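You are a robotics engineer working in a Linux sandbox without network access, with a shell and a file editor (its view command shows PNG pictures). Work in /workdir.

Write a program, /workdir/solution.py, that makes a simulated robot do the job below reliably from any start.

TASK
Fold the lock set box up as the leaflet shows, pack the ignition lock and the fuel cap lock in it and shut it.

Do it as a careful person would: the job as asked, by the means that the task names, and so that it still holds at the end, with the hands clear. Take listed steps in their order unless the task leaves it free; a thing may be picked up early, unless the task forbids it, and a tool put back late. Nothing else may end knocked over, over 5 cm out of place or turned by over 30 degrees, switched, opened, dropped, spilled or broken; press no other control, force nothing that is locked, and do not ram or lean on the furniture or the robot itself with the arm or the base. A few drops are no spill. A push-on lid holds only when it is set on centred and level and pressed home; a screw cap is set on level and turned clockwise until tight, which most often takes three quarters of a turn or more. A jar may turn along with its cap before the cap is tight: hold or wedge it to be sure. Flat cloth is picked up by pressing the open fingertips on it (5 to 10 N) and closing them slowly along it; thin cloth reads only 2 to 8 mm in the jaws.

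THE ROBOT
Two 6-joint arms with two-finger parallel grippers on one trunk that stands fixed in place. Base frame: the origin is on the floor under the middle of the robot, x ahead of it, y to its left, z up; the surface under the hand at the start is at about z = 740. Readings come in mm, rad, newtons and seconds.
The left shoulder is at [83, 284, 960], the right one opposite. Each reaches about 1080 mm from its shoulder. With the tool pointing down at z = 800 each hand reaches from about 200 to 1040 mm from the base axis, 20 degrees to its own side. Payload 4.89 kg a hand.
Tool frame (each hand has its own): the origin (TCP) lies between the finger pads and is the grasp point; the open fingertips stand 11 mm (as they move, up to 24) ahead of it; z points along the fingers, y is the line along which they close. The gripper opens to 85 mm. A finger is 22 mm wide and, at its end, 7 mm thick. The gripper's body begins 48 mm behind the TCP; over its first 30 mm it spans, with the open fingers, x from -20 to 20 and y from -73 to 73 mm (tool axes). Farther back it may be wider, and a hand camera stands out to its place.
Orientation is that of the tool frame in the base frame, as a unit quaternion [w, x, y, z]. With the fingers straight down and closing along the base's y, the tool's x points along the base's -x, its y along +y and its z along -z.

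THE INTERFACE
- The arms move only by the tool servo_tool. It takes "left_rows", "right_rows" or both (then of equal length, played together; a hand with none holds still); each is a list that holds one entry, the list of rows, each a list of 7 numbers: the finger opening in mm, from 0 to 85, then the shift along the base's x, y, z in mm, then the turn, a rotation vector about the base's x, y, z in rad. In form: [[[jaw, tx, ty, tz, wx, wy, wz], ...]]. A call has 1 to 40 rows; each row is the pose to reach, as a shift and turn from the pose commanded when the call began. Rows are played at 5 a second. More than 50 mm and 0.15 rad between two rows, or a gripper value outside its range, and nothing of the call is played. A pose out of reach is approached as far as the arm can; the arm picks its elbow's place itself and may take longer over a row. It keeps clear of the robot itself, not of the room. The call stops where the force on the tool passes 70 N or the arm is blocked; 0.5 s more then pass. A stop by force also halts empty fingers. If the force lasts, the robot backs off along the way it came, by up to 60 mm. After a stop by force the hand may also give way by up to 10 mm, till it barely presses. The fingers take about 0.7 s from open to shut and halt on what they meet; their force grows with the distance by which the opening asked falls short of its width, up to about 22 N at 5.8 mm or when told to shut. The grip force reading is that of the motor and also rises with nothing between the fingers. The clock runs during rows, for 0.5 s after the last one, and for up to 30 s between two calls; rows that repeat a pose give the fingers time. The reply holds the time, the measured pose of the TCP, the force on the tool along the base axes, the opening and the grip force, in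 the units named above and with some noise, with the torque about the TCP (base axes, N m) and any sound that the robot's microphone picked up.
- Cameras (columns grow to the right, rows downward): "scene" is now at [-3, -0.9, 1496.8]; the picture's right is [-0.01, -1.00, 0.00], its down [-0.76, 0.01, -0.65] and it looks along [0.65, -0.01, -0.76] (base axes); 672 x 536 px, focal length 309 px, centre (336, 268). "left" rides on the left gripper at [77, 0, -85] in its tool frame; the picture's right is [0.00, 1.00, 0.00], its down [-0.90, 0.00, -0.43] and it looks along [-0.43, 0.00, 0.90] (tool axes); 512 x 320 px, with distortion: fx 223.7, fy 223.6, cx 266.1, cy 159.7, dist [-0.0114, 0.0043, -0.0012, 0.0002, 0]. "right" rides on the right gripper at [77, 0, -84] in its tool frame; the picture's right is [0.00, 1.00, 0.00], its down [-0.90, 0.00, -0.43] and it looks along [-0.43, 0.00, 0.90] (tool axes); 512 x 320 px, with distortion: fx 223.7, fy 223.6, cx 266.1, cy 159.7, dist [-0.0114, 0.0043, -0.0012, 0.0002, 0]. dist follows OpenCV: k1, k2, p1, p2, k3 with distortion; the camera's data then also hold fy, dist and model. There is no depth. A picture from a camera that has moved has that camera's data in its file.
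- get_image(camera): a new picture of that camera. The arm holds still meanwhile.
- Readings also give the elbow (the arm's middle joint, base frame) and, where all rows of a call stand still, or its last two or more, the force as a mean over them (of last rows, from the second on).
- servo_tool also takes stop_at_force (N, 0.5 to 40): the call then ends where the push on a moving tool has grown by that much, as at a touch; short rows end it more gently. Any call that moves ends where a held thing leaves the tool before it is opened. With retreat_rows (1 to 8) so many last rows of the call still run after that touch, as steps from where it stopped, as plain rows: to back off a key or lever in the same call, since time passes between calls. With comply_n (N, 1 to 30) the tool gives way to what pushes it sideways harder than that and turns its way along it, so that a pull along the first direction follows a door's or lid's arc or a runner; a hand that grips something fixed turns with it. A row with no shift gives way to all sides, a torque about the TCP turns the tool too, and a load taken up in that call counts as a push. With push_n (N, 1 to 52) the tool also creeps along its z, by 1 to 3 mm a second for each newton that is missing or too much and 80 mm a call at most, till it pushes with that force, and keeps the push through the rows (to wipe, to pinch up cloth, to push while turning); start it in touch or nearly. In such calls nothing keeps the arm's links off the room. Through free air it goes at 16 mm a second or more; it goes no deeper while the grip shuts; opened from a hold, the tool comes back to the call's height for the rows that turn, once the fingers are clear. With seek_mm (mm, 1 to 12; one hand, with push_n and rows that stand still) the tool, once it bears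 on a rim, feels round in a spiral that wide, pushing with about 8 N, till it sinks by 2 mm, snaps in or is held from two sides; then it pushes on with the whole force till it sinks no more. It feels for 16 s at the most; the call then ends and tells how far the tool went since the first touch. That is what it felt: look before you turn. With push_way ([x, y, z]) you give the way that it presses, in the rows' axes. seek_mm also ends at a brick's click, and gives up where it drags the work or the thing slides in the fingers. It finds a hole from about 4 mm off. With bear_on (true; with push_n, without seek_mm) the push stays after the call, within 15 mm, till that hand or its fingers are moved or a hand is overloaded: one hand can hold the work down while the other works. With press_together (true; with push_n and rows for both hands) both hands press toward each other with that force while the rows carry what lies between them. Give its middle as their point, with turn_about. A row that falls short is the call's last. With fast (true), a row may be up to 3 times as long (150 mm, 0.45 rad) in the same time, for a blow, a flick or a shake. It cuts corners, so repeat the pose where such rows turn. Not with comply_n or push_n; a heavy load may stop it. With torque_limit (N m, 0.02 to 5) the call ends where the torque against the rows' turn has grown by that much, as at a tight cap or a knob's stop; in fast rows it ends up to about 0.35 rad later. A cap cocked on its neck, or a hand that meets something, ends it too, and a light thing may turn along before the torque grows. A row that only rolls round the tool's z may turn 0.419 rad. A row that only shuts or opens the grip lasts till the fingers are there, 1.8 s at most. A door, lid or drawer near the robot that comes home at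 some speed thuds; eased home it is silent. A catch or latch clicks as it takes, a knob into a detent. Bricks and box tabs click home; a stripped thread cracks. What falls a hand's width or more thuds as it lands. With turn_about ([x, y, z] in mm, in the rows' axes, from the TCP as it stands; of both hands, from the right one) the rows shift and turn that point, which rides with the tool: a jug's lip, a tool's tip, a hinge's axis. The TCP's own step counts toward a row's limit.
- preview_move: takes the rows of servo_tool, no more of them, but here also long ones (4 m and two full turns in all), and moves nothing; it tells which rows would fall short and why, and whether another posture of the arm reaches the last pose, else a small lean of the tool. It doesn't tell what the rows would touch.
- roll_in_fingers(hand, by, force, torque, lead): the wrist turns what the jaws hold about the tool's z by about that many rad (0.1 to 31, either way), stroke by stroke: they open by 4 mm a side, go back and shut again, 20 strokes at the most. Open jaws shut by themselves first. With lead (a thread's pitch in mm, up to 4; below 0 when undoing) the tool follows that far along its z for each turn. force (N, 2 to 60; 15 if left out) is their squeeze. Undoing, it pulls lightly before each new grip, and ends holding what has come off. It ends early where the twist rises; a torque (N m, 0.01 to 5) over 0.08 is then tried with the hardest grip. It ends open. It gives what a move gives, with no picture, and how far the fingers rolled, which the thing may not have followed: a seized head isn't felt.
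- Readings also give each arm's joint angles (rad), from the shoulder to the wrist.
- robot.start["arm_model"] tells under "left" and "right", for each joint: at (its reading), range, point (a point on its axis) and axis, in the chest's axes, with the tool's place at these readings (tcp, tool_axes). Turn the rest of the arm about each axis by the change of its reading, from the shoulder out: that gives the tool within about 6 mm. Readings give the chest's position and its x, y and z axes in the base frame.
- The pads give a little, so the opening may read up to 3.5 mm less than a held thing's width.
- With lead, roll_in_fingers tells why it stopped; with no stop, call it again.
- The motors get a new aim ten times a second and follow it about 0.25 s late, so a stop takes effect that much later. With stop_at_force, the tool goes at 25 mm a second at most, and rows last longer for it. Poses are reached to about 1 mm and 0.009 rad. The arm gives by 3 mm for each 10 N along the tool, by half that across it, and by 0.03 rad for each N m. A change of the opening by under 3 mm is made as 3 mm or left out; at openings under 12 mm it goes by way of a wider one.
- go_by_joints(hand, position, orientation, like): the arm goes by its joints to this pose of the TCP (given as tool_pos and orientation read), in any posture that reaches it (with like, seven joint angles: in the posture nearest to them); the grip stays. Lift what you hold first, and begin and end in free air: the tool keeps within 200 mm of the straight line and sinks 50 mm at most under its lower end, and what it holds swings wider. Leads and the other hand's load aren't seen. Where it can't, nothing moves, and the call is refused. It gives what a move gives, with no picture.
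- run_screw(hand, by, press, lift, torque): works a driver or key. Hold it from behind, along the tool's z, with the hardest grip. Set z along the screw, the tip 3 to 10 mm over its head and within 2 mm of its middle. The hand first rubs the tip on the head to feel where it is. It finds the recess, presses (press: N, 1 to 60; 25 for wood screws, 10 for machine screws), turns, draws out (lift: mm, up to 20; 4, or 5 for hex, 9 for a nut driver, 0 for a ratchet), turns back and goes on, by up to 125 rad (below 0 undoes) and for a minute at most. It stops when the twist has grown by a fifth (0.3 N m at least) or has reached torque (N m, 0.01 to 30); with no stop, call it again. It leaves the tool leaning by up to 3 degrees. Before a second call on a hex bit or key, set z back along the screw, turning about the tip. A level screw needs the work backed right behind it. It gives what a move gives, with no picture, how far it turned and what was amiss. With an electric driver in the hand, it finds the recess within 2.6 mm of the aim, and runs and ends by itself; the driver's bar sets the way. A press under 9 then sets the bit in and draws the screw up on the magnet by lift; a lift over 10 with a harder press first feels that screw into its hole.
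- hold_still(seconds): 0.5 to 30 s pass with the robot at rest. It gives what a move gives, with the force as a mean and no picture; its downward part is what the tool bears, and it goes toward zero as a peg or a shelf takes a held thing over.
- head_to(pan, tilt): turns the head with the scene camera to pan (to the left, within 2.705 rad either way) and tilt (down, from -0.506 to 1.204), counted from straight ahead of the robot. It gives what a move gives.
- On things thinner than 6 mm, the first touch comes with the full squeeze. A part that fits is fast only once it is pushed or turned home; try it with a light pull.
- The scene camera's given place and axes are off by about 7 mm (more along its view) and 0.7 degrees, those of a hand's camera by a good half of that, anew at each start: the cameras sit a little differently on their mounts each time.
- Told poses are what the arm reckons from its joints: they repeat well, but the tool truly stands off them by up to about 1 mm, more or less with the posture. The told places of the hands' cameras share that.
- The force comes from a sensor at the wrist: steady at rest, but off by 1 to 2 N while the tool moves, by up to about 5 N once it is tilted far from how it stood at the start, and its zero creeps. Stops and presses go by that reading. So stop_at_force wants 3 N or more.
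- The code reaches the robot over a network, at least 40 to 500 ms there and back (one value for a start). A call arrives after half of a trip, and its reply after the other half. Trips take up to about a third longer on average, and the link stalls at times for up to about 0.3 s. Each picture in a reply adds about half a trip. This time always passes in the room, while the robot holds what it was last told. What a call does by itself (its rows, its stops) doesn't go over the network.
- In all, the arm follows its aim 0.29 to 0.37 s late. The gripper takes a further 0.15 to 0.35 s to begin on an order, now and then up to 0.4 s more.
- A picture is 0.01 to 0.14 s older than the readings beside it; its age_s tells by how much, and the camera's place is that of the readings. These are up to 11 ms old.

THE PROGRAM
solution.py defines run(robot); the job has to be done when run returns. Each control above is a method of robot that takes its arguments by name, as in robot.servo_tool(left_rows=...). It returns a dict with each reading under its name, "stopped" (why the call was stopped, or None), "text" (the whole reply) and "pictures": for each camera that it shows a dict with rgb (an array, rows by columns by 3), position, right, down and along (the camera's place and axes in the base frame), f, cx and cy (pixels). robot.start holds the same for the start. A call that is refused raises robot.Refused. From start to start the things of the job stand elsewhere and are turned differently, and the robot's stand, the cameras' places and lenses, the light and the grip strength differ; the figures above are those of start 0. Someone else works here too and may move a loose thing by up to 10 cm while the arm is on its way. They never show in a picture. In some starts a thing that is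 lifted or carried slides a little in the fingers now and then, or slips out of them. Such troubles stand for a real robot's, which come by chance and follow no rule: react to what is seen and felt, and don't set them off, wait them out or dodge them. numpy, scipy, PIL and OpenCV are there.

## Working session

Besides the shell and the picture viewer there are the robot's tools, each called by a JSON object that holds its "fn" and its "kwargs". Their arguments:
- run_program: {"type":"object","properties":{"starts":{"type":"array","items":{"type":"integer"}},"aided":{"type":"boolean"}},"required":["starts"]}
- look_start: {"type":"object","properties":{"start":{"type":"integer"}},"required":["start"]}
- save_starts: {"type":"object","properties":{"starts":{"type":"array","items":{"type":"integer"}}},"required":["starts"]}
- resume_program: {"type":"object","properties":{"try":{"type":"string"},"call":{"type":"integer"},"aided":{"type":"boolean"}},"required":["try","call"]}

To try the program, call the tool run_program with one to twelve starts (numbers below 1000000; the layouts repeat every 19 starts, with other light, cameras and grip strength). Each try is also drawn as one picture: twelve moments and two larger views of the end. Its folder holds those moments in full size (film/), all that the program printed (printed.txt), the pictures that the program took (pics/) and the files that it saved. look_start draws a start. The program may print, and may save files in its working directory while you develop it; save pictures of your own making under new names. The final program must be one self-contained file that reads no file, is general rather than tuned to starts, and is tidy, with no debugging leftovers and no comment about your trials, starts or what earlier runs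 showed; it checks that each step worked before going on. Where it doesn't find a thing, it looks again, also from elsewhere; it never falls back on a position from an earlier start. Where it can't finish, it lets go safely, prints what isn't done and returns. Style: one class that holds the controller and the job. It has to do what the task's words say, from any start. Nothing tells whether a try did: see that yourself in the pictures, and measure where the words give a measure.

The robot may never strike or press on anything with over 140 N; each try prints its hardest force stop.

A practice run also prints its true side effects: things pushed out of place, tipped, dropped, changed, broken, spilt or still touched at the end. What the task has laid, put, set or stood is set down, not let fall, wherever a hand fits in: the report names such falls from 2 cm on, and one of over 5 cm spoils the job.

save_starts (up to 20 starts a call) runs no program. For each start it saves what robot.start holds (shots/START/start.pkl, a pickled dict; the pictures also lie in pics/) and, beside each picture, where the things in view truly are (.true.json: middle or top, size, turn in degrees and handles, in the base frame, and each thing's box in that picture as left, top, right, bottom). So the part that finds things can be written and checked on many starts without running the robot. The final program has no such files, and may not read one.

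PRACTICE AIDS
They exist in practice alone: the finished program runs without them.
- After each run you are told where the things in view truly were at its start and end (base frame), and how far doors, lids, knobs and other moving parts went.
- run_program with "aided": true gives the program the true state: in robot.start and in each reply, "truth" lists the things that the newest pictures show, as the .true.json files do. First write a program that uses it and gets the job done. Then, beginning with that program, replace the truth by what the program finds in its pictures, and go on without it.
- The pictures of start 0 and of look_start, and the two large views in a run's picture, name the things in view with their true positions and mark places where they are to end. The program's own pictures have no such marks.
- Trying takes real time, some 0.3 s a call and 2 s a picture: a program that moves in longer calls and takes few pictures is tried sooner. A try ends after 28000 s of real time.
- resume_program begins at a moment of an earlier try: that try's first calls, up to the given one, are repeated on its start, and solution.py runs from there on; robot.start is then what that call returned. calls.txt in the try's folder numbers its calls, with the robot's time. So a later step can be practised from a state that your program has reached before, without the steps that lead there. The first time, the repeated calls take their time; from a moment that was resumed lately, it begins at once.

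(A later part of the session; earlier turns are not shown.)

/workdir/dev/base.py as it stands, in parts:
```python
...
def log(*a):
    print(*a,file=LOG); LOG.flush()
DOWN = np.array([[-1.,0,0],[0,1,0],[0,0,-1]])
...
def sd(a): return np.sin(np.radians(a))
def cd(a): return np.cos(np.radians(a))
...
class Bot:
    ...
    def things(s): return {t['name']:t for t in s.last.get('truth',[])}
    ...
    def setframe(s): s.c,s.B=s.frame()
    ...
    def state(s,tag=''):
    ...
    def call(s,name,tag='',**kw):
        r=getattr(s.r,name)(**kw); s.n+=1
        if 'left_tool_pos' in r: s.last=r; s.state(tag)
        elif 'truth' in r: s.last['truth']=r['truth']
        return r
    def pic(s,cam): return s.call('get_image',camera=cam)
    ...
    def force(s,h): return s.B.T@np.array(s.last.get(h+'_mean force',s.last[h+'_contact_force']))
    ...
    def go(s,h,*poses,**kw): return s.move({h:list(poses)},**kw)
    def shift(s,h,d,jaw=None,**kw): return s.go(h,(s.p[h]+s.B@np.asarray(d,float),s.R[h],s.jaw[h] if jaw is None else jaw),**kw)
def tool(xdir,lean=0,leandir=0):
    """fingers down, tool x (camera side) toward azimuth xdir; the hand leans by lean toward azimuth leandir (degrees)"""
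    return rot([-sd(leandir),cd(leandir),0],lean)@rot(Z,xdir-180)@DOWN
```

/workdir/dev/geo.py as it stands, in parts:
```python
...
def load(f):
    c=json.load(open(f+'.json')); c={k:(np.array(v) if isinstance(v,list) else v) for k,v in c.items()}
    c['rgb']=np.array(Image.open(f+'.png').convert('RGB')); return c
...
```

```bash
cd /workdir && ./lg L | sed -E 's/ (F|I|T|Lb|Lf|Ls|Rb|Rf|Rs)=-?[0-9]+//g'
```

```text
/workdir/runs/018_start0
2  L[-56.2 100.   83.8] F[-0.6 -1.6  1.7] w0 box(0,0,0,t0)
3  L[  0.1 260.1 140.7] F[ 0.7 -0.1  0.2] w0 box(0,0,0,t0)
4  L[  0.4 260.2 140.7] F[ 0.2 -0.6  0.6] w0 box(0,0,0,t0)
5 hold L[ -0.6 260.1 140.3] F[ 0.5 -0.8  0.6] w0 box(0,0,0,t0)
6 hold L[ -0.5 260.1 140.2] F[ 0.5 -0.8  0.4] w0 box(0,0,0,t0)
7  L[-146.1  204.9   10.1] F[ 0.7 -0.4  1.2] w0 box(0,0,0,t0)
8 push L[-138.1  205.    -0.2] F[-9.9  0.   3.3] w0 box(0,0,0,t0)
9 push L[-137.3  205.5   -0.3] F[-11.7   1.4   3.6] w0 box(0,0,0,t0)
edge 0.013639287816286538 34.56939413701465
10 lift L[-119.6  205.7   33. ] F[-11.7   3.4  11.4] w0 box(0,-0,-0,t0) Lw=56
11 rel L[-150.8  204.9    9.6] F[0.4 0.1 1. ] w0 box(0,-0,-0,t0) Lw=25
12 fold L[-74.5 204.5  18.5] F[-0.6 -0.2  4.9] w0 box(0,-0,-0,t0) Lw=145
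13  L[-74.4 204.5  18.2] F[-0.3 -0.3  4.4] w0 box(0,-0,-0,t0) Lw=145
14 rel L[-126.3  205.3   91.4] F[ 0.5 -0.   0.7] w0 box(0,-0,-0,t0) Lw=86
15  L[145.9 205.2   9.5] F[-0.  -0.1  1.2] w0 box(0,-0,-0,t0) Lw=86
16 push L[137.4 206.1   1.1] F[9.7 1.1 0.6] w0 box(-0,0,-0,t0) Lw=86 Rw=1
17 push L[136.6 206.3   1.1] F[12.4  1.8  1.3] w0 box(-1,0,0,t0) Lw=86 Rw=1
edge -0.6849037578749375 34.89411008163952
18 lift L[117.6 206.3  34.3] F[7.6 2.3 5.3] w0 box(-1,0,0,t0) Lw=86 Rw=58
19 rel L[150.1 204.6   9.9] F[0.  0.  0.6] w0 box(-1,0,0,t0) Lw=86 Rw=26
20 fold L[ 73.8 204.8  18.6] F[ 1.3 -0.7  4.5] w0 box(-1,0,0,t0) Lw=86 Rw=144
21  L[ 73.7 204.9  18.2] F[ 1.  -0.5  4. ] w0 box(-1,0,0,t0) Lw=86 Rw=145
22 rel L[125.7 205.   91.2] F[0.3 0.1 0.9] w0 box(-1,0,0,t0) Lw=86 Rw=86
23  L[  0.7 299.9 120.1] F[ 0.7 -0.1  0.8] w0 box(-1,0,0,t0) Lw=86 Rw=86
24  L[  1.1 300.  119.7] F[0.7 0.1 0.5] w0 box(-1,0,0,t0) Lw=86 Rw=86
25  L[  0.7 299.8 120.2] F[0.7 0.1 0.7] w0 box(-1,0,0,t0) Lw=86 Rw=86
26  L[  0.1 303.2   9.6] F[0.1 0.4 1. ] w0 box(-1,0,0,t0) Lw=86 Rw=86
27 push L[  0.6 296.2  -0.2] F[ 0.3 15.9  3.5] w0 box(-0,0,0,t0) Lw=86 Rw=86
28 push L[  0.8 295.7  -0.2] F[ 0.8 17.7  3.6] w0 box(0,-1,0,t0) Lw=86 Rw=86
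edge 1.3888044978283005 32.569372310223116
29 lift L[  0.9 277.9  33.2] F[-1.3 12.4 11.8] w0 box(0,-1,0,t0) Lw=86 Fl=57 Rw=86
30 rel L[  0.1 309.2   9.2] F[ 0.6 -0.1  1. ] w0 box(0,-1,0,t0) Lw=86 Fl=26 Rw=86
31 fold L[  1.  230.1   9.2] F[-0.1 -0.4  4.6] w0 box(0,-1,0,t0) Lw=86 Fl=165 Rw=86
32  L[  1.1 230.2   8.9] F[ 0.4 -0.6  4. ] w0 box(0,-1,0,t0) Lw=86 Fl=166 Rw=86
33 rel L[  0.2 284.9  91.4] F[ 0.5  0.1 -0.1] w0 box(0,-1,0,t0) Lw=86 Fl=99 Rw=86
34  L[  0.6 284.8  91. ] F[ 0.3 -0.6  0.7] w0 box(0,-1,0,t0) Lw=86 Fl=99 Rw=86
```

```bash
cd /workdir && cat > dev/exp.py <<'E'

def run(robot):
    b=Bot(robot); b.pic('scene'); T=b.things()
    for h,n in (('right','ignition lock'),('left','fuel cap lock')):
        c=np.array(T[n]['centre']); yaw=T[n]['yaw']
        b.go(h,(np.array([b.p[h][0],b.p[h][1],950]),DOWN,85))
        for az,lean,d in ((180,25,80),(90,25,80),(270,25,80),(180,-30,70),(90,-30,70),(270,-30,70)):
            az=az+(yaw-90 if h=='right' else 0)
            R=tool(az,lean,az+180)
            cam=R@np.array([77,0,-85.]); al=R@np.array([-.43,0,.9])
            p=c-al*(d+85)-cam
            b.go(h,(p+Z*40,R,85),(p,R,85)); b.pic(h); b.shift(h,(0,0,40))
        b.go(h,(np.array([b.p[h][0],b.p[h][1],950]),DOWN,85))
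E
cat dev/base.py dev/ops.py dev/exp.py > solution.py; tail -1 runs/018_start0/calls.txt
```

```text
141 380.6 s get_image
```

{"fn": "resume_program", "kwargs": {"try": "018_start0", "call": 141, "aided": true}}

```text
start 0: the program ran to its end; ended at 465 s after 45 calls; force stops 0; side effects: none; picture: runs/019_start0/film.png
truly, at the start (base frame, mm): lock set box middle [642.0, 36.0, 741.0], turned -38.0 degrees; ignition lock middle [626.0, -381.0, 757.0], turned 118.0 degrees; lock set box inside top [643.0, 37.0, 743.0], turned -38.0 degrees; fuel cap lock middle [712.0, 395.0, 756.0], turned 177.0 degrees; lock set box inner wall middle [550.0, -80.0, 741.0], turned to 0.0 degrees (shut 90.0, open 0.0); lock set box wall top middle [567.0, -59.0, 741.0], turned to -0.0 degrees (shut 90.0, open 0.0); lock set box front wall middle [584.0, -37.0, 741.0], turned to -0.0 degrees (shut 90.0, open 0.0); lock set box right front ear middle [674.0, -110.0, 741.0], turned to -0.0 degrees (shut 90.0, open 0.0); lock set box left front ear middle [493.0, 33.0, 741.0], turned to -0.0 degrees (shut 90.0, open 0.0); lock set box right side middle [733.0, -36.0, 741.0], turned to 0.0 degrees (shut 90.0, open 0.0); lock set box left side middle [551.0, 108.0, 741.0], turned to 0.0 degrees (shut 90.0, open 0.0); lock set box left lid wing middle [674.0, 245.0, 741.0], turned to 0.0 degrees (shut 90.0, open 0.0); lock set box lid flap middle [807.0, 243.0, 741.0], turned to 0.0 degrees (shut 90.0, open 0.0); lock set box back wall middle [700.0, 109.0, 741.0], turned to -0.0 degrees (shut 90.0, open 0.0); lock set box left back ear middle [609.0, 180.0, 741.0], turned to 0.0 degrees (shut 90.0, open 0.0); lock set box lid middle [755.0, 178.0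, 741.0], turned to -0.0 degrees (shut 90.0, open 0.0)
truly, at the end (base frame, mm): lock set box middle [614.0, -48.0, 742.0], turned 0.0 degrees; ignition lock middle [626.0, -381.0, 757.0], turned 118.0 degrees; lock set box inside top [614.0, -46.0, 743.0], turned 0.0 degrees; fuel cap lock middle [712.0, 395.0, 756.0], turned 177.0 degrees; lock set box lid flap middle [612.0, 194.0, 761.0], turned to 99.2 degrees (shut 90.0, open 0.0); lock set box right lid wing middle [701.0, 137.0, 759.0], turned to 86.5 degrees (shut 90.0, open 0.0); lock set box lid middle [612.0, 134.0, 741.0], turned to 0.0 degrees (shut 90.0, open 0.0); lock set box left lid wing middle [524.0, 136.0, 759.0], turned to 86.5 degrees (shut 90.0, open 0.0); lock set box right back ear middle [678.0, 21.0, 766.0], turned to 85.1 degrees (shut 90.0, open 0.0); lock set box back wall middle [613.0, 46.0, 742.0], turned to -0.1 degrees (shut 90.0, open 0.0); lock set box wall top middle [614.0, -114.0, 789.0], turned to 92.5 degrees (shut 90.0, open 0.0); lock set box front wall middle [614.0, -117.0, 766.0], turned to 89.4 degrees (shut 90.0, open 0.0); lock set box inner wall middle [614.0, -110.0, 766.0], turned to 86.7 degrees (shut 90.0, open 0.0); leaflet middle [1015.0, 70.0, 873.0], turned -94.0 degrees
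truly, parts that move: lock set box inner wall turns from 90 (shut) to 0 (open) degrees: 0 at the start, 0 to 86.7 on the way, 86.7 at the end; lock set box wall top turns from 90 (shut) to 0 (open) degrees: -0 at the start, -0 to 92.7 on the way, 92.5 at the end; lock set box front wall turns from 90 (shut) to 0 (open) degrees: -0 at the start, -0 to 89.4 on the way, 89.4 at the end; lock set box right front ear turns from 90 (shut) to 0 (open) degrees: -0 at the start, -0 to -0 on the way, -0 at the end; lock set box left front ear turns from 90 (shut) to 0 (open) degrees: -0 at the start, -0 to -0 on the way, -0 at the end; lock set box right side turns from 90 (shut) to 0 (open) degrees: 0 at the start, 0 to 89.8 on the way, 89.6 at the end; lock set box left side turns from 90 (shut) to 0 (open) degrees: 0 at the start, 0 to 89.8 on the way, 89.6 at the end; lock set box left lid wing turns from 90 (shut) to 0 (open) degrees: 0 at the start, 0 to 145.4 on the way, 86.5 at the end
```

```bash
cd /workdir && d=$(ls -d runs/* | tail -1); python - <<E
import cv2,glob,numpy as np
fs=sorted(glob.glob('$d/pics/*t.png'))[-12:]
ims=[cv2.resize(cv2.imread(f)[70:250,166:366],None,fx=2,fy=2,interpolation=cv2.INTER_CUBIC) for f in fs]
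cv2.imwrite('v/a.png',np.vstack([np.hstack(ims[i:i+3]) for i in range(0,12,3)]))
print(fs)
E
```

```text
['runs/019_start0/pics/185_right.png', 'runs/019_start0/pics/188_right.png', 'runs/019_start0/pics/192_right.png', 'runs/019_start0/pics/195_right.png', 'runs/019_start0/pics/199_right.png', 'runs/019_start0/pics/203_right.png', 'runs/019_start0/pics/209_left.png', 'runs/019_start0/pics/212_left.png', 'runs/019_start0/pics/216_left.png', 'runs/019_start0/pics/219_left.png', 'runs/019_start0/pics/223_left.png', 'runs/019_start0/pics/227_left.png']
```

View /workdir/v/a.png

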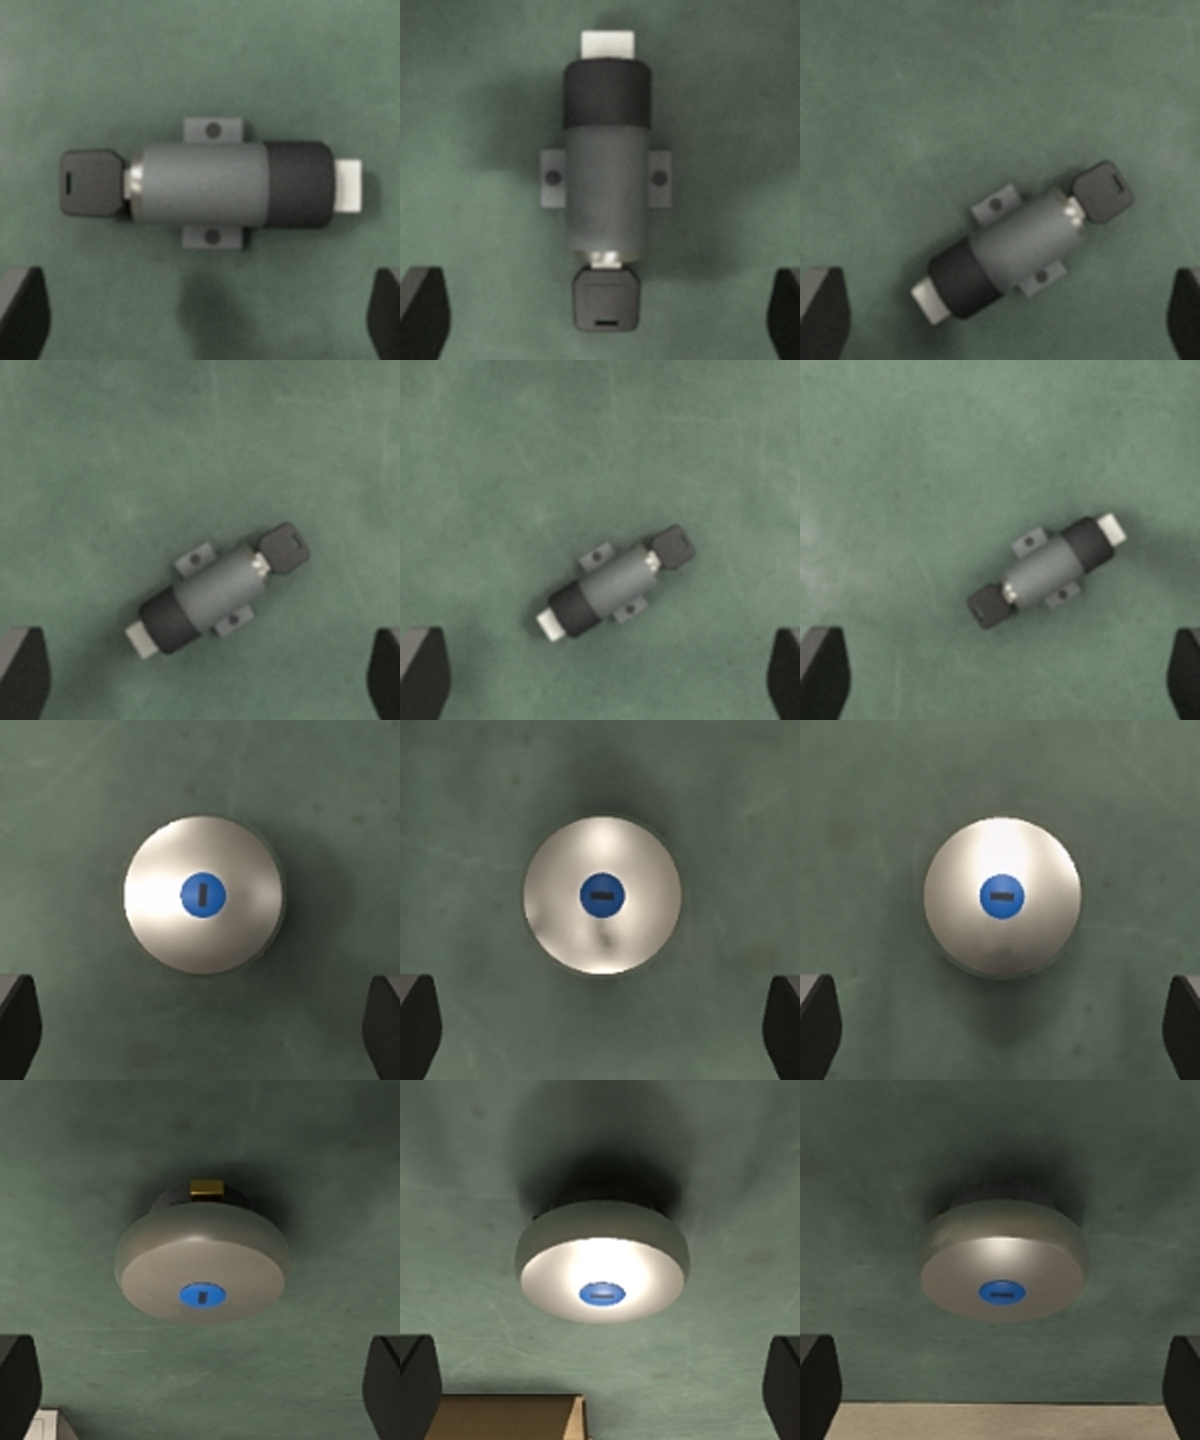

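```bash
cd /workdir && ./lg | cut -c1-330 | sed -E 's/ (F|I|T|Lb|Lf|Ls|Rb|Rf|Rs)=-?[0-9]+//g' | head -24; python - <<'E'
import pickle,numpy as np
s=pickle.load(open('shots/0/start.pkl','rb'))
for h in('left','right'):
    m=s['arm_model'][h]
    print(m if not isinstance(m,dict) else {k:v for k,v in m.items()})
E
```

```text
/workdir/runs/019_start0
2  F[ 613.3 -112.5  939.2] F[-0.1  0.5 -0.3] w85 box(614,-48,0,t0) Lw=86 Fl=99 Rw=86
3  F[ 650.4 -368.2  802.3] F[ 0.4 -0.3  0.4] w85 box(614,-48,0,t0) Lw=86 Fl=99 Rw=86
5  F[ 650.8 -368.1  841.9] F[ 0.6  0.1 -0.6] w85 box(614,-48,0,t0) Lw=86 Fl=99 Rw=86
6  F[ 638.6 -405.7  802.1] F[-0.3  1.8 -0.1] w85 box(614,-48,0,t0) Lw=86 Fl=99 Rw=86
8  F[ 639.  -406.   842.4] F[-0.6  1.5 -0.7] w85 box(614,-48,0,t0) Lw=86 Fl=99 Rw=86
9  F[ 624.8 -371.9  842.3] F[-0.1  0.   0.7] w85 box(614,-48,0,t0) Lw=86 Fl=99 Rw=86 | right hand out of reach, approached as far as the arm can: row 18 (row 18: joint 6 at its end (1 is at the shoulder); short by 3.0 mm and 0.122 rad)
10  F[ 625.1 -372.9  842.3] F[-0.1  0.1  0.4] w85 box(614,-48,0,t0) Lw=86 Fl=99 Rw=86 | right hand out of reach, approached as far as the arm can: row 1 (row 1: joint 6 at its end (1 is at the shoulder); short by 3.0 mm and 0.122 rad)
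12  F[ 624.1 -373.   882.1] F[-0.2  0.2 -0.3] w85 box(614,-48,0,t0) Lw=86 Fl=99 Rw=86
13  F[ 624.5 -373.7  882.8] F[-0.3  0.   0. ] w85 box(614,-48,0,t0) Lw=86 Fl=99 Rw=86 | right hand out of reach, approached as far as the arm can: row 1 (row 1: joint 6 at its end (1 is at the shoulder); short by 2.0 mm and 0.122 rad)
15  F[ 624.3 -373.5  922.1] F[0.  0.3 0.2] w85 box(614,-48,0,t0) Lw=86 Fl=99 Rw=86
16  F[ 624.  -374.5  922.2] F[0.4 0.3 0.3] w85 box(614,-48,0,t0) Lw=86 Fl=99 Rw=86 | right hand out of reach, approached as far as the arm can: row 1 (row 1: joint 6 at its end (1 is at the shoulder); short by 3.0 mm and 0.122 rad)
18  F[ 624.  -374.7  962. ] F[-0.2  0.4  0.1] w85 box(614,-48,0,t0) Lw=86 Fl=99 Rw=86
19  F[ 630.6 -397.2  962.1] F[-0.5  1.2 -0.5] w85 box(614,-48,0,t0) Lw=86 Fl=99 Rw=86
20  F[ 632.3 -405.8  922.1] F[ 0.1  0.7 -0.1] w85 box(614,-48,0,t0) Lw=86 Fl=99 Rw=86
22  F[ 631.8 -405.8  962.2] F[ 0.   0.8 -0.9] w85 box(614,-48,0,t0) Lw=86 Fl=99 Rw=86
23  F[ 633.5 -402.9 1062.6] F[-0.2  1.7 -0.6] w85 box(614,-48,0,t0) Lw=86 Fl=99 Rw=86
24  F[ 633.7 -402.7 1062.6] F[-0.4  1.7 -0.3] w85 box(614,-48,0,t0) Lw=86 Fl=99 Rw=86
25  F[ 633.6 -402.8 1062.7] F[-0.2  1.2 -0.4] w85 box(614,-48,0,t0) Lw=86 Fl=99 Rw=86
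27  F[ 633.6 -402.7 1062.6] F[ 0.   1.2 -0.7] w85 box(614,-48,0,t0) Lw=86 Fl=99 Rw=86
28  F[ 633.7 -402.6 1062.6] F[-0.3  1.6 -0.2] w85 box(614,-48,0,t0) Lw=86 Fl=99 Rw=86
30  F[ 633.6 -402.8 1062.7] F[-0.4  2.2 -0.6] w85 box(614,-48,0,t0) Lw=86 Fl=99 Rw=86
31  F[ 633.6 -402.7 1062.7] F[-0.3  1.9 -0.4] w85 box(614,-48,0,t0) Lw=86 Fl=99 Rw=86
32  F[ 633.7 -402.7 1062.6] F[-0.2  1.5 -0.3] w85 box(614,-48,0,t0) Lw=86 Fl=99 Rw=86
{'at': [-0.1686, 0.28466, 0.0, 1.40848, 1.69262, 1.57045, -0.16877], 'range': [[-2.96706, 2.96706], [-1.65806, 1.95477], [0.0, 0.0], [0.03491, 2.86234], [-1.15192, 4.76475], [-2.96706, 2.96706], [-3.05433, 3.05433]], 'point': [[60.0, 420.0, 0.0], [83.2, 284.0, 0.0], [83.2, 284.0, 0.0], [178.8, 433.1, 407.9], [562.4, 498.4, 360.1], [583.7, 373.2, 360.1], [682.2, 389.9, 260.0]], 'axis': [[0.0, 0.0, -1.0], [-0.1677, 0.9858, 0.0], [0.0, 0.0, 0.0], [-0.1677, 0.9858, 0.0], [0.1677, -0.9858, 0.0], [0.9858, 0.1677, -0.0006], [0.0005, 0.0004, 1.0]], 'slides': [False, False, False, False, False, False, False], 'tcp': [682.2, 389.9, 118.0], 'tool_axes': [[-1.0, 0.0002, 0.0005], [0.0002, 1.0, -0.0004], [-0.0005, -0.0004, -1.0]]}
{'at': [0.25796, 0.15481, 0.0, 1.79001, 1.94377, 1.5708, 0.25831], 'range': [[-2.96706, 2.96706], [-1.65806, 1.95477], [0.0, 0.0], [0.03491, 2.86234], [-1.15192, 4.76475], [-2.96706, 2.96706], [-3.05433, 3.05433]], 'point': [[60.0, -420.0, 0.0], [24.8, -286.6, 0.0], [24.8, -286.6, 0.0], [121.6, -396.5, 419.9], [474.4, -303.4, 276.6], [442.0, -180.6, 276.6], [538.6, -155.1, 176.5]], 'axis': [[0.0, 0.0, 1.0], [-0.2551, 0.9669, 0.0], [0.0, 0.0, 0.0], [-0.2551, 0.9669, 0.0], [0.2551, -0.9669, 0.0], [-0.9669, -0.2551, 0.0012], [-0.0011, -0.0003, -1.0]], 'slides': [False, False, False, False, False, False, False], 'tcp': [538.4, -155.2, 34.5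], 'tool_axes': [[-1.0, 0.0004, 0.0011], [0.0004, 1.0, -0.0003], [-0.0011, -0.0003, -1.0]]}
```

```bash
cd /workdir && cat >> dev/ops.py <<'E'
def pack(b):
    for h,n,w,goal,ax in (('right','ignition lock',31,(-30,3),50),('left','fuel cap lock',56,(46,2),0)):
        b.pic('scene'); t=b.things()[n]; c=b.B.T@(np.array(t['centre'])-b.c); az=180
        if w<40: az=(t['yaw']*b.m-90)%180+90
        R=tool(az); G=tool(180+ax)
        def P(x,y,z,R,j): return (b.P((x,y,z),R,w)[0],b.P((x,y,z),R,w)[1],j)
        b.go(h,P(c[0],c[1],120,R,w+22),P(c[0],c[1],9,R,w+22)); b.call('hold_still',seconds=.5); f=b.force(h)
        b.go(h,P(c[0],c[1],9,R,0),tag='grip'); b.go(h,P(c[0],c[1],75,R,0),tag='lift'); b.call('hold_still',seconds=.5); log('weight',b.force(h)-f,b.last[h+'_gripper_width'])
        b.go(h,P(*goal,75,G,0),P(*goal,22,G,0),step=20)
        b.go(h,P(*goal,8,G,0),step=3,stop_at_force=4,tag='down')
        b.shift(h,(0,0,0),jaw=w+9); b.shift(h,(0,0,90)); b.pic(h)
        b.go(h,b.P((0,(1 if h==b.L else -1)*260,160),tool(180)))
def shut(b):
    L,F=b.L,b.F; RH=tool(180,40,-90); R=tool(90,30,90)
    b.go(F,b.P((-91.5,-10,110),RH,off=(0,-8,0)),b.P((-91.5,-10,58),RH,off=(0,-8,0)))
    b.go(F,b.P((-91.5,-10,43),RH,off=(0,-8,0)),step=3,tag='hold')
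    def Q(y,z,R=R): return b.P((0,y,z),R,off=(-11,0,0))
    b.go(L,Q(275,100),Q(262,10),Q(250,4.5))
    b.go(L,Q(240,4.5),step=2,tag='push')
    for a0 in range(0,90,15):
        b.go(L,*[Q(69+(171-a/6)*cd(a),4.5+(171-a/6)*sd(a)) for a in range(a0+3,a0+16,3)],tag='up')
    b.pic(L); b.pic('scene')
E
cat > dev/exp.py <<'E'

def run(robot):
    b=Bot(robot); b.pic(b.F); b.pic(b.L); b.setframe(); b.state()
    b.go(b.L,b.P((0,285,140),tool(180)))
    pack(b); shut(b)
E
cat dev/base.py dev/ops.py dev/exp.py > solution.py
cat > lg <<'E'
#!/bin/bash
d=$(ls -d /workdir/runs/* | tail -1); echo $d
if [ "$1" = "L" ]; then cat $d/log.txt | sed 's/ F\[[^]]*\] F\[[^]]*\] w[0-9]* box/ box/'; elif [ "$1" = "B" ]; then cat $d/log.txt; else cat $d/log.txt | sed 's/ L\[[^]]*\] F\[[^]]*\] w[0-9]* F/ F/'; fi | if [ "$2" = "lid" ]; then sed -E 's/ (F|I|T|Lf|Ls|Rf|Rs)=-?[0-9]+//g'; else cat; fi
E
```

```text
(no output)
```

{"fn": "resume_program", "kwargs": {"try": "018_start0", "call": 141, "aided": true}}

```text
start 0: the program ran to its end; ended at 457 s after 39 calls; force stops 0; side effects: set box left side is still touched; picture: runs/020_start0/film.png
truly, at the start (base frame, mm): lock set box middle [642.0, 36.0, 741.0], turned -38.0 degrees; ignition lock middle [626.0, -381.0, 757.0], turned 118.0 degrees; lock set box inside top [643.0, 37.0, 743.0], turned -38.0 degrees; fuel cap lock middle [712.0, 395.0, 756.0], turned 177.0 degrees; lock set box inner wall middle [550.0, -80.0, 741.0], turned to 0.0 degrees (shut 90.0, open 0.0); lock set box wall top middle [567.0, -59.0, 741.0], turned to -0.0 degrees (shut 90.0, open 0.0); lock set box front wall middle [584.0, -37.0, 741.0], turned to -0.0 degrees (shut 90.0, open 0.0); lock set box right front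 ear middle [674.0, -110.0, 741.0], turned to -0.0 degrees (shut 90.0, open 0.0); lock set box left front ear middle [493.0, 33.0, 741.0], turned to -0.0 degrees (shut 90.0, open 0.0); lock set box right side middle [733.0, -36.0, 741.0], turned to 0.0 degrees (shut 90.0, open 0.0); lock set box left side middle [551.0, 108.0, 741.0], turned to 0.0 degrees (shut 90.0, open 0.0); lock set box left lid wing middle [674.0, 245.0, 741.0], turned to 0.0 degrees (shut 90.0, open 0.0); lock set box lid flap middle [807.0, 243.0, 741.0], turned to 0.0 degrees (shut 90.0, open 0.0); lock set box back wall middle [700.0, 109.0, 741.0], turned to -0.0 degrees (shut 90.0, open 0.0); lock set box left back ear middle [609.0, 180.0, 741.0], turned to 0.0 degrees (shut 90.0, open 0.0); lock set box lid middle [755.0, 178.0, 741.0], turned to -0.0 degrees (shut 90.0, open 0.0)
truly, at the end (base frame, mm): lock set box middle [614.0, -48.0, 741.0], turned 0.0 degrees; ignition lock middle [583.0, -45.0, 760.0], turned -130.0 degrees; lock set box inside top [614.0, -46.0, 743.0], turned 0.0 degrees; fuel cap lock middle [660.0, -45.0, 759.0], turned 177.0 degrees; lock set box left side middle [522.0, -48.0, 766.0], turned to 89.7 degrees (shut 90.0, open 0.0); lock set box left front ear middle [552.0, -114.0, 766.0], turned to 89.6 degrees (shut 90.0, open 0.0); lock set box left back ear middle [549.0, 20.0, 766.0], turned to 84.0 degrees (shut 90.0, open 0.0); lock set box wall top middle [614.0, -114.0, 789.0], turned to 92.4 degrees (shut 90.0, open 0.0); lock set box inner wall middle [614.0, -110.0, 766.0], turned to 86.7 degrees (shut 90.0, open 0.0); lock set box front wall middle [614.0, -117.0, 766.0], turned to 89.4 degrees (shut 90.0, open 0.0); lock set box back wall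 middle [613.0, 46.0, 741.0], turned to 0.0 degrees (shut 90.0, open 0.0); lock set box right back ear middle [678.0, 21.0, 766.0], turned to 85.1 degrees (shut 90.0, open 0.0); lock set box right front ear middle [677.0, -113.0, 766.0], turned to 89.6 degrees (shut 90.0, open 0.0); lock set box right side middle [705.0, -47.0, 766.0], turned to 89.6 degrees (shut 90.0, open 0.0); lock set box lid middle [613.0, 134.0, 742.0], turned to 0.1 degrees (shut 90.0, open 0.0); lock set box left lid wing middle [525.0, 136.0, 760.0], turned to 86.5 degrees (shut 90.0, open 0.0)
truly, parts that move: lock set box inner wall turns from 90 (shut) to 0 (open) degrees: 0 at the start, 0 to 86.7 on the way, 86.7 at the end; lock set box wall top turns from 90 (shut) to 0 (open) degrees: -0 at the start, -0 to 92.5 on the way, 92.4 at the end; lock set box front wall turns from 90 (shut) to 0 (open) degrees: -0 at the start, -0 to 89.4 on the way, 89.4 at the end; lock set box right front ear turns from 90 (shut) to 0 (open) degrees: -0 at the start, -0 to 89.6 on the way, 89.6 at the end; lock set box left front ear turns from 90 (shut) to 0 (open) degrees: -0 at the start, -0 to 89.6 on the way, 89.6 at the end; lock set box right side turns from 90 (shut) to 0 (open) degrees: 0 at the start, 0 to 89.6 on the way, 89.6 at the end; lock set box left side turns from 90 (shut) to 0 (open) degrees: 0 at the start, 0 to 89.7 on the way, 89.7 at the end; lock set box left lid wing turns from 90 (shut) to 0 (open) degrees: 0 at the start, 0 to 86.5 on the way, 86.5 at the end
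```

```bash
cd /workdir && ./lg B lid | sed -E 's/ (Lb|Rb)=-?[0-9]+//g' | grep -E 'weight|down|hold|push|up|grip'
```

```text
7 grip L[  0.2 285.  140.2] F[0.5 0.1 1.1] w0 F[  10.4 -333.4    9.1] F[-0.   0.5  0.5] w30 box(0,0,0,t0) Lw=86 Fl=99 Rw=86
weight [ 0.3  0.1 -2.9] 30.0
11 down L[  0.3 285.  140.2] F[0.6 0.2 0.8] w0 F[-30.3   2.8  12.3] F[ 0.4  0.7 -1.6] w30 box(0,0,0,t0) Lw=86 Fl=99 Rw=86 STOP stopped in row 5 (right hand): the force on the tool changed by as much as was asked; the commanded pose now l
19 grip L[100.3 441.8  10.2] F[0.1 0.2 0.8] w56 F[   0.3 -260.4  159.9] F[-0.1  1.2 -0.1] w0 box(0,0,0,t0) Lw=86 Fl=99 Rw=86
weight [-0.4  0.2 -1.6] 56.4
23 down L[45.2  2.1 13. ] F[0.  0.5 1.4] w56 F[   0.3 -260.4  159.9] F[0.  0.9 0.1] w0 box(0,0,0,t0) Lw=86 Fl=99 Rw=86 STOP stopped in row 5 (left hand): the force on the tool changed by as much as was asked; the commanded pose now li
29 hold L[ -0.1 259.7 160. ] F[ 0.6 -0.7  1.1] w0 F[-91.1  -4.1  51.1] F[-3.1  1.4  8.4] w0 box(0,0,0,t0) Lw=86 Fl=99 Rw=86
31 push L[  1.7 253.3   5. ] F[-1.5 11.3 15.1] w0 F[-91.1  -4.1  51.1] F[-1.9  1.   8. ] w0 box(0,0,0,t0) Lw=86 Fl=106 Rw=86
32 up L[  0.7 241.3  42.5] F[-0.4 -0.3 -0.4] w0 F[-91.   -4.   51.2] F[-2.8  1.   8.5] w0 box(0,0,0,t0) Lw=86 Fl=100 Rw=86
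33 up L[  0.3 222.3  81.7] F[-0.3 -0.4 -0.2] w0 F[-91.   -4.   51.2] F[-2.2  1.4  8.6] w0 box(0,0,0,t0) Lw=86 Fl=99 Rw=86
34 up L[  0.2 193.9 114.6] F[-0.7 -0.8 -0.1] w0 F[-91.   -4.   51.2] F[-1.9  1.8  8.4] w0 box(0,0,0,t0) Lw=86 Fl=99 Rw=86
35 up L[  0.3 159.  138.4] F[-0.5  0.  -0.5] w0 F[-91.   -4.   51.2] F[-1.9  1.7  8.4] w0 box(0,0,0,t0) Lw=86 Fl=99 Rw=86
36 up L[  0.2 119.8 152.5] F[-0.2 -0.3 -0.4] w0 F[-90.9  -4.   51.2] F[-2.1  1.6  8.3] w0 box(0,0,0,t0) Lw=86 Fl=99 Rw=86
37 up L[  0.4  78.2 155.4] F[-0.5 -0.7  0.2] w0 F[-90.9  -4.   51.2] F[-1.9  1.6  8.6] w0 box(0,0,0,t0) Lw=86 Fl=99 Rw=86
```

```bash
cd /workdir && python - <<'E'
s=open('dev/ops.py').read()
i=s.index('def shut')
s=s[:i]+'''def shut(b):
    L,F=b.L,b.F; RH=tool(180,40,-90); R=tool(90)
    b.go(F,b.P((-91.5,-4,43),RH),step=3,tag='hold')
    def Q(y,z,R=R): return b.P((-30,y,z),R,off=(-11,0,0))
    b.go(L,Q(275,100),Q(256,10),Q(252,-1))
    b.go(L,Q(243,-1),step=2,tag='push')
    def A(a): return Q(69+174*cd(a),174*sd(a)-1-np.clip((a-35)*.4,0,16))
    for a0 in range(0,90,15):
        b.go(L,*[A(a) for a in range(a0+3,a0+16,3)],tag='up')
    b.pic(L); b.pic('scene')
    def C(a): return Q(69+112*cd(a)+1.5*sd(a),49.5+112*sd(a)-1.5*cd(a))
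    for a0 in range(90,135,15):
        b.go(L,*[C(a) for a in range(a0+3,a0+16,3)],tag='over')
    b.pic(L); b.pic('scene')
    b.go(F,b.P((-91.5,-10,65),RH),b.P((-91.5,-120,90),RH),b.P((-30,-200,90),RH)); b.pic(F)
    for a0 in range(135,180,9):
        b.go(L,*[C(a) for a in range(a0+3,a0+10,3)],tag='down')
    b.shift(L,(0,0,-3),tag='press'); b.call('hold_still',seconds=3);b.pic(F)
    b.shift(L,(0,0,20),step=4); b.shift(L,(0,0,80)); b.call('hold_still',seconds=10); b.pic(F); b.pic(L); b.pic('scene')
'''
open('dev/ops.py','w').write(s)
E
cat > dev/exp.py <<'E'

def run(robot):
    b=Bot(robot); b.pic('scene'); b.setframe(); b.state()
    shut(b)
E
cat dev/base.py dev/ops.py dev/exp.py > solution.py
```

```text
(no output)
```

{"fn": "resume_program", "kwargs": {"try": "020_start0", "call": 170, "aided": true}}

```text
start 0: the program ran to its end; ended at 498 s after 33 calls; force stops 0; side effects: none; picture: runs/021_start0/film.png
truly, at the start (base frame, mm): lock set box middle [642.0, 36.0, 741.0], turned -38.0 degrees; ignition lock middle [626.0, -381.0, 757.0], turned 118.0 degrees; lock set box inside top [643.0, 37.0, 743.0], turned -38.0 degrees; fuel cap lock middle [712.0, 395.0, 756.0], turned 177.0 degrees; lock set box inner wall middle [550.0, -80.0, 741.0], turned to 0.0 degrees (shut 90.0, open 0.0); lock set box wall top middle [567.0, -59.0, 741.0], turned to -0.0 degrees (shut 90.0, open 0.0); lock set box front wall middle [584.0, -37.0, 741.0], turned to -0.0 degrees (shut 90.0, open 0.0); lock set box right front ear middle [674.0, -110.0, 741.0], turned to -0.0 degrees (shut 90.0, open 0.0); lock set box left front ear middle [493.0, 33.0, 741.0], turned to -0.0 degrees (shut 90.0, open 0.0); lock set box right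 side middle [733.0, -36.0, 741.0], turned to 0.0 degrees (shut 90.0, open 0.0); lock set box left side middle [551.0, 108.0, 741.0], turned to 0.0 degrees (shut 90.0, open 0.0); lock set box left lid wing middle [674.0, 245.0, 741.0], turned to 0.0 degrees (shut 90.0, open 0.0); lock set box lid flap middle [807.0, 243.0, 741.0], turned to 0.0 degrees (shut 90.0, open 0.0); lock set box back wall middle [700.0, 109.0, 741.0], turned to -0.0 degrees (shut 90.0, open 0.0); lock set box left back ear middle [609.0, 180.0, 741.0], turned to 0.0 degrees (shut 90.0, open 0.0); lock set box lid middle [755.0, 178.0, 741.0], turned to -0.0 degrees (shut 90.0, open 0.0)
truly, at the end (base frame, mm): lock set box middle [614.0, -48.0, 741.0], turned 0.0 degrees; ignition lock middle [584.0, -46.0, 760.0], turned -130.0 degrees; lock set box inside top [614.0, -47.0, 743.0], turned 0.0 degrees; fuel cap lock middle [660.0, -46.0, 759.0], turned 177.0 degrees; lock set box wall top middle [614.0, -114.0, 789.0], turned to 92.4 degrees (shut 90.0, open 0.0); lock set box inner wall middle [614.0, -111.0, 766.0], turned to 86.8 degrees (shut 90.0, open 0.0); lock set box front wall middle [614.0, -118.0, 766.0], turned to 89.4 degrees (shut 90.0, open 0.0); lock set box left side middle [522.0, -49.0, 766.0], turned to 90.0 degrees (shut 90.0, open 0.0); lock set box left back ear middle [549.0, 20.0, 765.0], turned to 84.2 degrees (shut 90.0, open 0.0); lock set box right side middle [706.0, -48.0, 766.0], turned to 89.6 degrees (shut 90.0, open 0.0); lock set box right back ear middle [678.0, 20.0, 766.0], turned to 85.1 degrees (shut 90.0, open 0.0); lock set box back wall middle [613.0, 45.0, 744.0], turned to 4.9 degrees (shut 90.0, open 0.0); lock set box left lid wing middle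 [525.0, 125.0, 785.0], turned to 86.4 degrees (shut 90.0, open 0.0); lock set box lid middle [613.0, 129.0, 767.0], turned to 14.9 degrees (shut 90.0, open 0.0); lock set box right lid wing middle [701.0, 126.0, 785.0], turned to 86.5 degrees (shut 90.0, open 0.0); lock set box lid flap middle [613.0, 180.0, 806.0], turned to 98.9 degrees (shut 90.0, open 0.0)
truly, parts that move: lock set box inner wall turns from 90 (shut) to 0 (open) degrees: 0 at the start, 0 to 86.8 on the way, 86.8 at the end; lock set box wall top turns from 90 (shut) to 0 (open) degrees: -0 at the start, -0 to 92.5 on the way, 92.4 at the end; lock set box front wall turns from 90 (shut) to 0 (open) degrees: -0 at the start, -0 to 89.4 on the way, 89.4 at the end; lock set box right front ear turns from 90 (shut) to 0 (open) degrees: -0 at the start, -0 to -0 on the way, -0 at the end; lock set box left front ear turns from 90 (shut) to 0 (open) degrees: -0 at the start, -0 to -0 on the way, -0 at the end; lock set box right side turns from 90 (shut) to 0 (open) degrees: 0 at the start, 0 to 89.6 on the way, 89.6 at the end; lock set box left side turns from 90 (shut) to 0 (open) degrees: 0 at the start, 0 to 90.4 on the way, 90 at the end; lock set box left lid wing turns from 90 (shut) to 0 (open) degrees: 0 at the start, 0 to 86.5 on the way, 86.4 at the end
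```

```bash
cd /workdir && ./lg L lid
```

```text
/workdir/runs/021_start0
1  L[ -0.1 259.7 160. ] F[ 0.6 -0.7  1.1] w0 box(0,0,0,t0) Lb=84 Lw=86 Fl=99 Rb=85 Rw=86
2 hold L[ -0.4 259.7 160.3] F[ 0.8 -0.8  0.8] w0 box(0,0,0,t0) Lb=84 Lw=86 Fl=99 Rb=85 Rw=86
3  L[-30.2 263.5  -0.4] F[0.3 1.  2.1] w0 box(0,0,-0,t0) Lb=84 Lw=86 Fl=99 Rb=85 Rw=86
4 push L[-29.9 257.4  -0.4] F[0.6 8.6 4. ] w0 box(0,0,0,t0) Lb=84 Lw=86 Fl=99 Rb=85 Rw=86
5 up L[-29.6 250.6  44.5] F[0.8 6.1 1.7] w0 box(-0,0,-0,t0) B=8 Lb=84 Lw=86 Lid=9 Fl=99 Rb=85 Rw=86
6 up L[-29.3 232.5  86.2] F[-0.4  2.9  0.9] w0 box(-0,0,-0,t0) B=18 Lb=84 Lw=86 Lid=15 Fl=99 Rb=85 Rw=86
7 up L[-29.5 204.3 118.4] F[-0.7  3.5  2.2] w0 box(0,-0,-0,t0) B=22 Lb=84 Lw=86 Lid=29 Fl=99 Rb=85 Rw=86
8 up L[-29.8 167.7 139.9] F[0.1 2.2 1. ] w0 box(1,-0,-0,t0) B=23 Lb=84 Lw=86 Lid=47 Fl=99 Rb=85 Rw=86
9 up L[-29.8 125.2 151.3] F[0.2 0.6 1.1] w0 box(1,-0,-0,t0) B=5 Lb=84 Lw=86 Lid=15 Fl=99 Rb=85 Rw=86
10 up L[-29.7  80.4 156.7] F[0.5 0.7 0.9] w0 box(1,-0,-0,t0) B=5 Lb=84 Lw=86 Lid=15 Fl=99 Rb=85 Rw=86
13 over L[-29.6  53.2 158.4] F[0.1 0.2 0.2] w0 box(1,-0,-0,t0) B=5 Lb=84 Lw=86 Lid=15 Fl=99 Rb=85 Rw=86
14 over L[-29.6  25.5 147.9] F[0.  0.  0.9] w0 box(1,-0,-0,t0) B=5 Lb=84 Lw=86 Lid=15 Fl=99 Rb=85 Rw=86
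15 over L[-29.8   1.9 129.6] F[0.  0.6 1.5] w0 box(1,-0,-0,t0) B=5 Lb=84 Lw=86 Lid=15 Fl=99 Rb=85 Rw=86
18  L[-29.3   2.  129.4] F[0.5 0.8 1.2] w0 box(0,-0,-0,t0) B=5 Lb=84 Lw=86 Lid=15 Fl=99 Rb=85 Rw=86
20 down L[-29.7  -9.2 116.5] F[-0.2 -0.3  0.5] w0 box(0,-0,-0,t0) B=5 Lb=84 Lw=86 Lid=15 Fl=99 Rb=85 Rw=86
21 down L[-29.6 -18.9 101.7] F[0.5 0.2 1.1] w0 box(0,-0,-0,t0) B=5 Lb=84 Lw=86 Lid=15 Fl=99 Rb=85 Rw=86
22 down L[-29.7 -26.   85.7] F[-0.4  0.1  0.7] w0 box(0,-0,-0,t0) B=5 Lb=84 Lw=86 Lid=15 Fl=99 Rb=85 Rw=86
23 down L[-29.7 -30.1  68.9] F[0.5 0.5 1.2] w0 box(0,-0,-0,t0) B=5 Lb=84 Lw=86 Lid=15 Fl=99 Rb=85 Rw=86
24 down L[-29.4 -31.7  51.1] F[ 1.  -0.1  1.4] w0 box(0,-0,-0,t0) B=5 Lb=84 Lw=86 Lid=15 Fl=99 Rb=85 Rw=86
25 press L[-29.5 -31.5  48. ] F[0.3 0.4 1.1] w0 box(0,-0,-0,t0) B=5 Lb=84 Lw=86 Lid=15 Fl=99 Rb=85 Rw=86
26  L[-29.5 -31.5  48. ] F[0.5 0.3 1.1] w0 box(0,-0,-0,t0) B=5 Lb=84 Lw=86 Lid=15 Fl=99 Rb=85 Rw=86
28  L[-29.6 -31.4  68. ] F[0.5 0.1 0. ] w0 box(0,-0,-0,t0) B=5 Lb=84 Lw=86 Lid=15 Fl=99 Rb=85 Rw=86
29  L[-29.6 -31.6 148.5] F[0.  0.2 1. ] w0 box(0,-0,-0,t0) B=5 Lb=84 Lw=86 Lid=15 Fl=99 Rb=85 Rw=86
30  L[-29.5 -31.6 148.4] F[ 0.1 -0.   0.8] w0 box(0,-0,-0,t0) B=5 Lb=84 Lw=86 Lid=15 Fl=99 Rb=85 Rw=86
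```

```bash
cd /workdir && python - <<'E'
s=open('dev/ops.py').read()
i=s.index('def shut')
s=s[:i]+'''def shut1(b):
    L,F=b.L,b.F; RH=tool(180,40,-90)
    b.go(F,b.P((-91.5,-4,43),RH),step=3,tag='hold')
    def G(a,j,d=20):
        y,z=176-d*sd(9),d*cd(9)
        P=b.P((0,69+y*cd(a)-z*sd(a),1.5+y*sd(a)+z*cd(a)),tool(180,9+a,-90),0); return (P[0],P[1],j)
    b.go(L,G(0,36,100),G(0,36)); b.go(L,G(0,0),tag='grip')
    b.go(L,*[G(a,0) for a in range(4,53,4)],tag='lift'); b.call('hold_still',seconds=4)
    b.go(L,*[G(a,0) for a in range(48,23,-4)],tag='back')
    b.go(L,G(24,36),tag='open'); b.go(L,G(24,36,70))
    R=tool(-90,50,90)
    b.go(L,b.P((0,300,150),tool(180)),b.P((0,280,100),R),b.P((0,265,40),R))
def shut2(b):
    L,F=b.L,b.F; RH=tool(180,40,-90)
    def A(a): return b.P((0,69+(176+a/45)*cd(a),1.5+(176+a/45)*sd(a)),tool(-90,np.clip(75-a,0,52),90),off=(11,0,-25))
    b.go(L,A(14))
    for a0 in range(15,90,15):
        b.go(L,*[A(a) for a in range(a0+3,a0+16,3)],tag='up')
    b.pic(L); b.pic('scene')
    def C(a): 
        r=104+(a-90)/9
        return b.P((0,69+r*cd(a)+1.5*sd(a),49.5+r*sd(a)-1.5*cd(a)),tool(-90),off=(11,0,0))
    for a0 in range(90,135,15):
        b.go(L,*[C(a) for a in range(a0+3,a0+16,3)],tag='over')
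    b.pic(L); b.pic('scene')
    b.go(F,b.P((-91.5,-10,65),RH),b.P((-91.5,-120,90),RH),b.P((-30,-260,90),RH)); b.pic(F)
    for a0 in range(135,180,9):
        b.go(L,*[C(a) for a in range(a0+3,a0+10,3)],tag='down')
    b.shift(L,(0,0,-3),tag='press'); b.call('hold_still',seconds=3);b.pic(L)
    b.shift(L,(0,0,20),step=4); b.shift(L,(0,0,80)); b.call('hold_still',seconds=10); b.pic(F); b.pic(L); b.pic('scene')
'''
open('dev/ops.py','w').write(s)
E
cat > dev/exp.py <<'E'

def run(robot):
    b=Bot(robot); b.pic('scene'); b.setframe(); b.state()
    shut1(b); shut2(b)
E
cat dev/base.py dev/ops.py dev/exp.py > solution.py
```

```text
(no output)
```

{"fn": "resume_program", "kwargs": {"try": "020_start0", "call": 170, "aided": true}}

```text
start 0: the program ran to its end; ended at 516 s after 39 calls; force stops 0; side effects: set box lid is still touched; picture: runs/022_start0/film.png
truly, at the start (base frame, mm): lock set box middle [642.0, 36.0, 741.0], turned -38.0 degrees; ignition lock middle [626.0, -381.0, 757.0], turned 118.0 degrees; lock set box inside top [643.0, 37.0, 743.0], turned -38.0 degrees; fuel cap lock middle [712.0, 395.0, 756.0], turned 177.0 degrees; lock set box inner wall middle [550.0, -80.0, 741.0], turned to 0.0 degrees (shut 90.0, open 0.0); lock set box wall top middle [567.0, -59.0, 741.0], turned to -0.0 degrees (shut 90.0, open 0.0); lock set box front wall middle [584.0, -37.0, 741.0], turned to -0.0 degrees (shut 90.0, open 0.0); lock set box right front ear middle [674.0, -110.0, 741.0], turned to -0.0 degrees (shut 90.0, open 0.0); lock set box left front ear middle [493.0, 33.0, 741.0], turned to -0.0 degrees (shut 90.0, open 0.0); lock set box right side middle [733.0, -36.0, 741.0], turned to 0.0 degrees (shut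 90.0, open 0.0); lock set box left side middle [551.0, 108.0, 741.0], turned to 0.0 degrees (shut 90.0, open 0.0); lock set box left lid wing middle [674.0, 245.0, 741.0], turned to 0.0 degrees (shut 90.0, open 0.0); lock set box lid flap middle [807.0, 243.0, 741.0], turned to 0.0 degrees (shut 90.0, open 0.0); lock set box back wall middle [700.0, 109.0, 741.0], turned to -0.0 degrees (shut 90.0, open 0.0); lock set box left back ear middle [609.0, 180.0, 741.0], turned to 0.0 degrees (shut 90.0, open 0.0); lock set box lid middle [755.0, 178.0, 741.0], turned to -0.0 degrees (shut 90.0, open 0.0)
truly, at the end (base frame, mm): lock set box middle [604.0, -149.0, 741.0], turned -10.0 degrees; ignition lock middle [577.0, -133.0, 760.0], turned -142.0 degrees; lock set box inside top [604.0, -148.0, 743.0], turned -10.0 degrees; fuel cap lock middle [652.0, -147.0, 759.0], turned 167.0 degrees; lock set box lid flap middle [610.0, -118.0, 905.0], turned to 98.1 degrees (shut 90.0, open 0.0); lock set box lid middle [615.0, -85.0, 851.0], turned to 27.0 degrees (shut 90.0, open 0.0); lock set box right lid wing middle [699.0, -118.0, 849.0], turned to 86.4 degrees (shut 90.0, open 0.0); lock set box left lid wing middle [522.0, -87.0, 849.0], turned to 76.6 degrees (shut 90.0, open 0.0); lock set box wall top middle [593.0, -214.0, 790.0], turned to 88.0 degrees (shut 90.0, open 0.0); lock set box front wall middle [592.0, -218.0, 766.0], turned to 89.4 degrees (shut 90.0, open 0.0); lock set box inner wall middle [594.0, -211.0, 766.0], turned to 91.2 degrees (shut 90.0, open 0.0); lock set box back wall middle [617.0, -76.0, 765.0], turned to 76.7 degrees (shut 90.0, open 0.0); lock set box left back ear middle [552.0, -73.0, 766.0], turned to 88.5 degrees (shut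 90.0, open 0.0); lock set box right back ear middle [679.0, -95.0, 766.0], turned to 88.6 degrees (shut 90.0, open 0.0); lock set box left side middle [514.0, -134.0, 766.0], turned to 89.1 degrees (shut 90.0, open 0.0); lock set box right side middle [695.0, -165.0, 766.0], turned to 89.5 degrees (shut 90.0, open 0.0)
truly, parts that move: lock set box inner wall turns from 90 (shut) to 0 (open) degrees: 0 at the start, 0 to 91.2 on the way, 91.2 at the end; lock set box wall top turns from 90 (shut) to 0 (open) degrees: -0 at the start, -0 to 92.5 on the way, 88 at the end; lock set box front wall turns from 90 (shut) to 0 (open) degrees: -0 at the start, -0 to 89.4 on the way, 89.4 at the end; lock set box right front ear turns from 90 (shut) to 0 (open) degrees: -0 at the start, -0 to 89.6 on the way, 89.6 at the end; lock set box left front ear turns from 90 (shut) to 0 (open) degrees: -0 at the start, -0 to 89.6 on the way, 89.6 at the end; lock set box right side turns from 90 (shut) to 0 (open) degrees: 0 at the start, 0 to 89.6 on the way, 89.5 at the end; lock set box left side turns from 90 (shut) to 0 (open) degrees: 0 at the start, 0 to 90.4 on the way, 89.1 at the end; lock set box left lid wing turns from 90 (shut) to 0 (open) degrees: 0 at the start, 0 to 86.5 on the way, 76.6 at the end
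```

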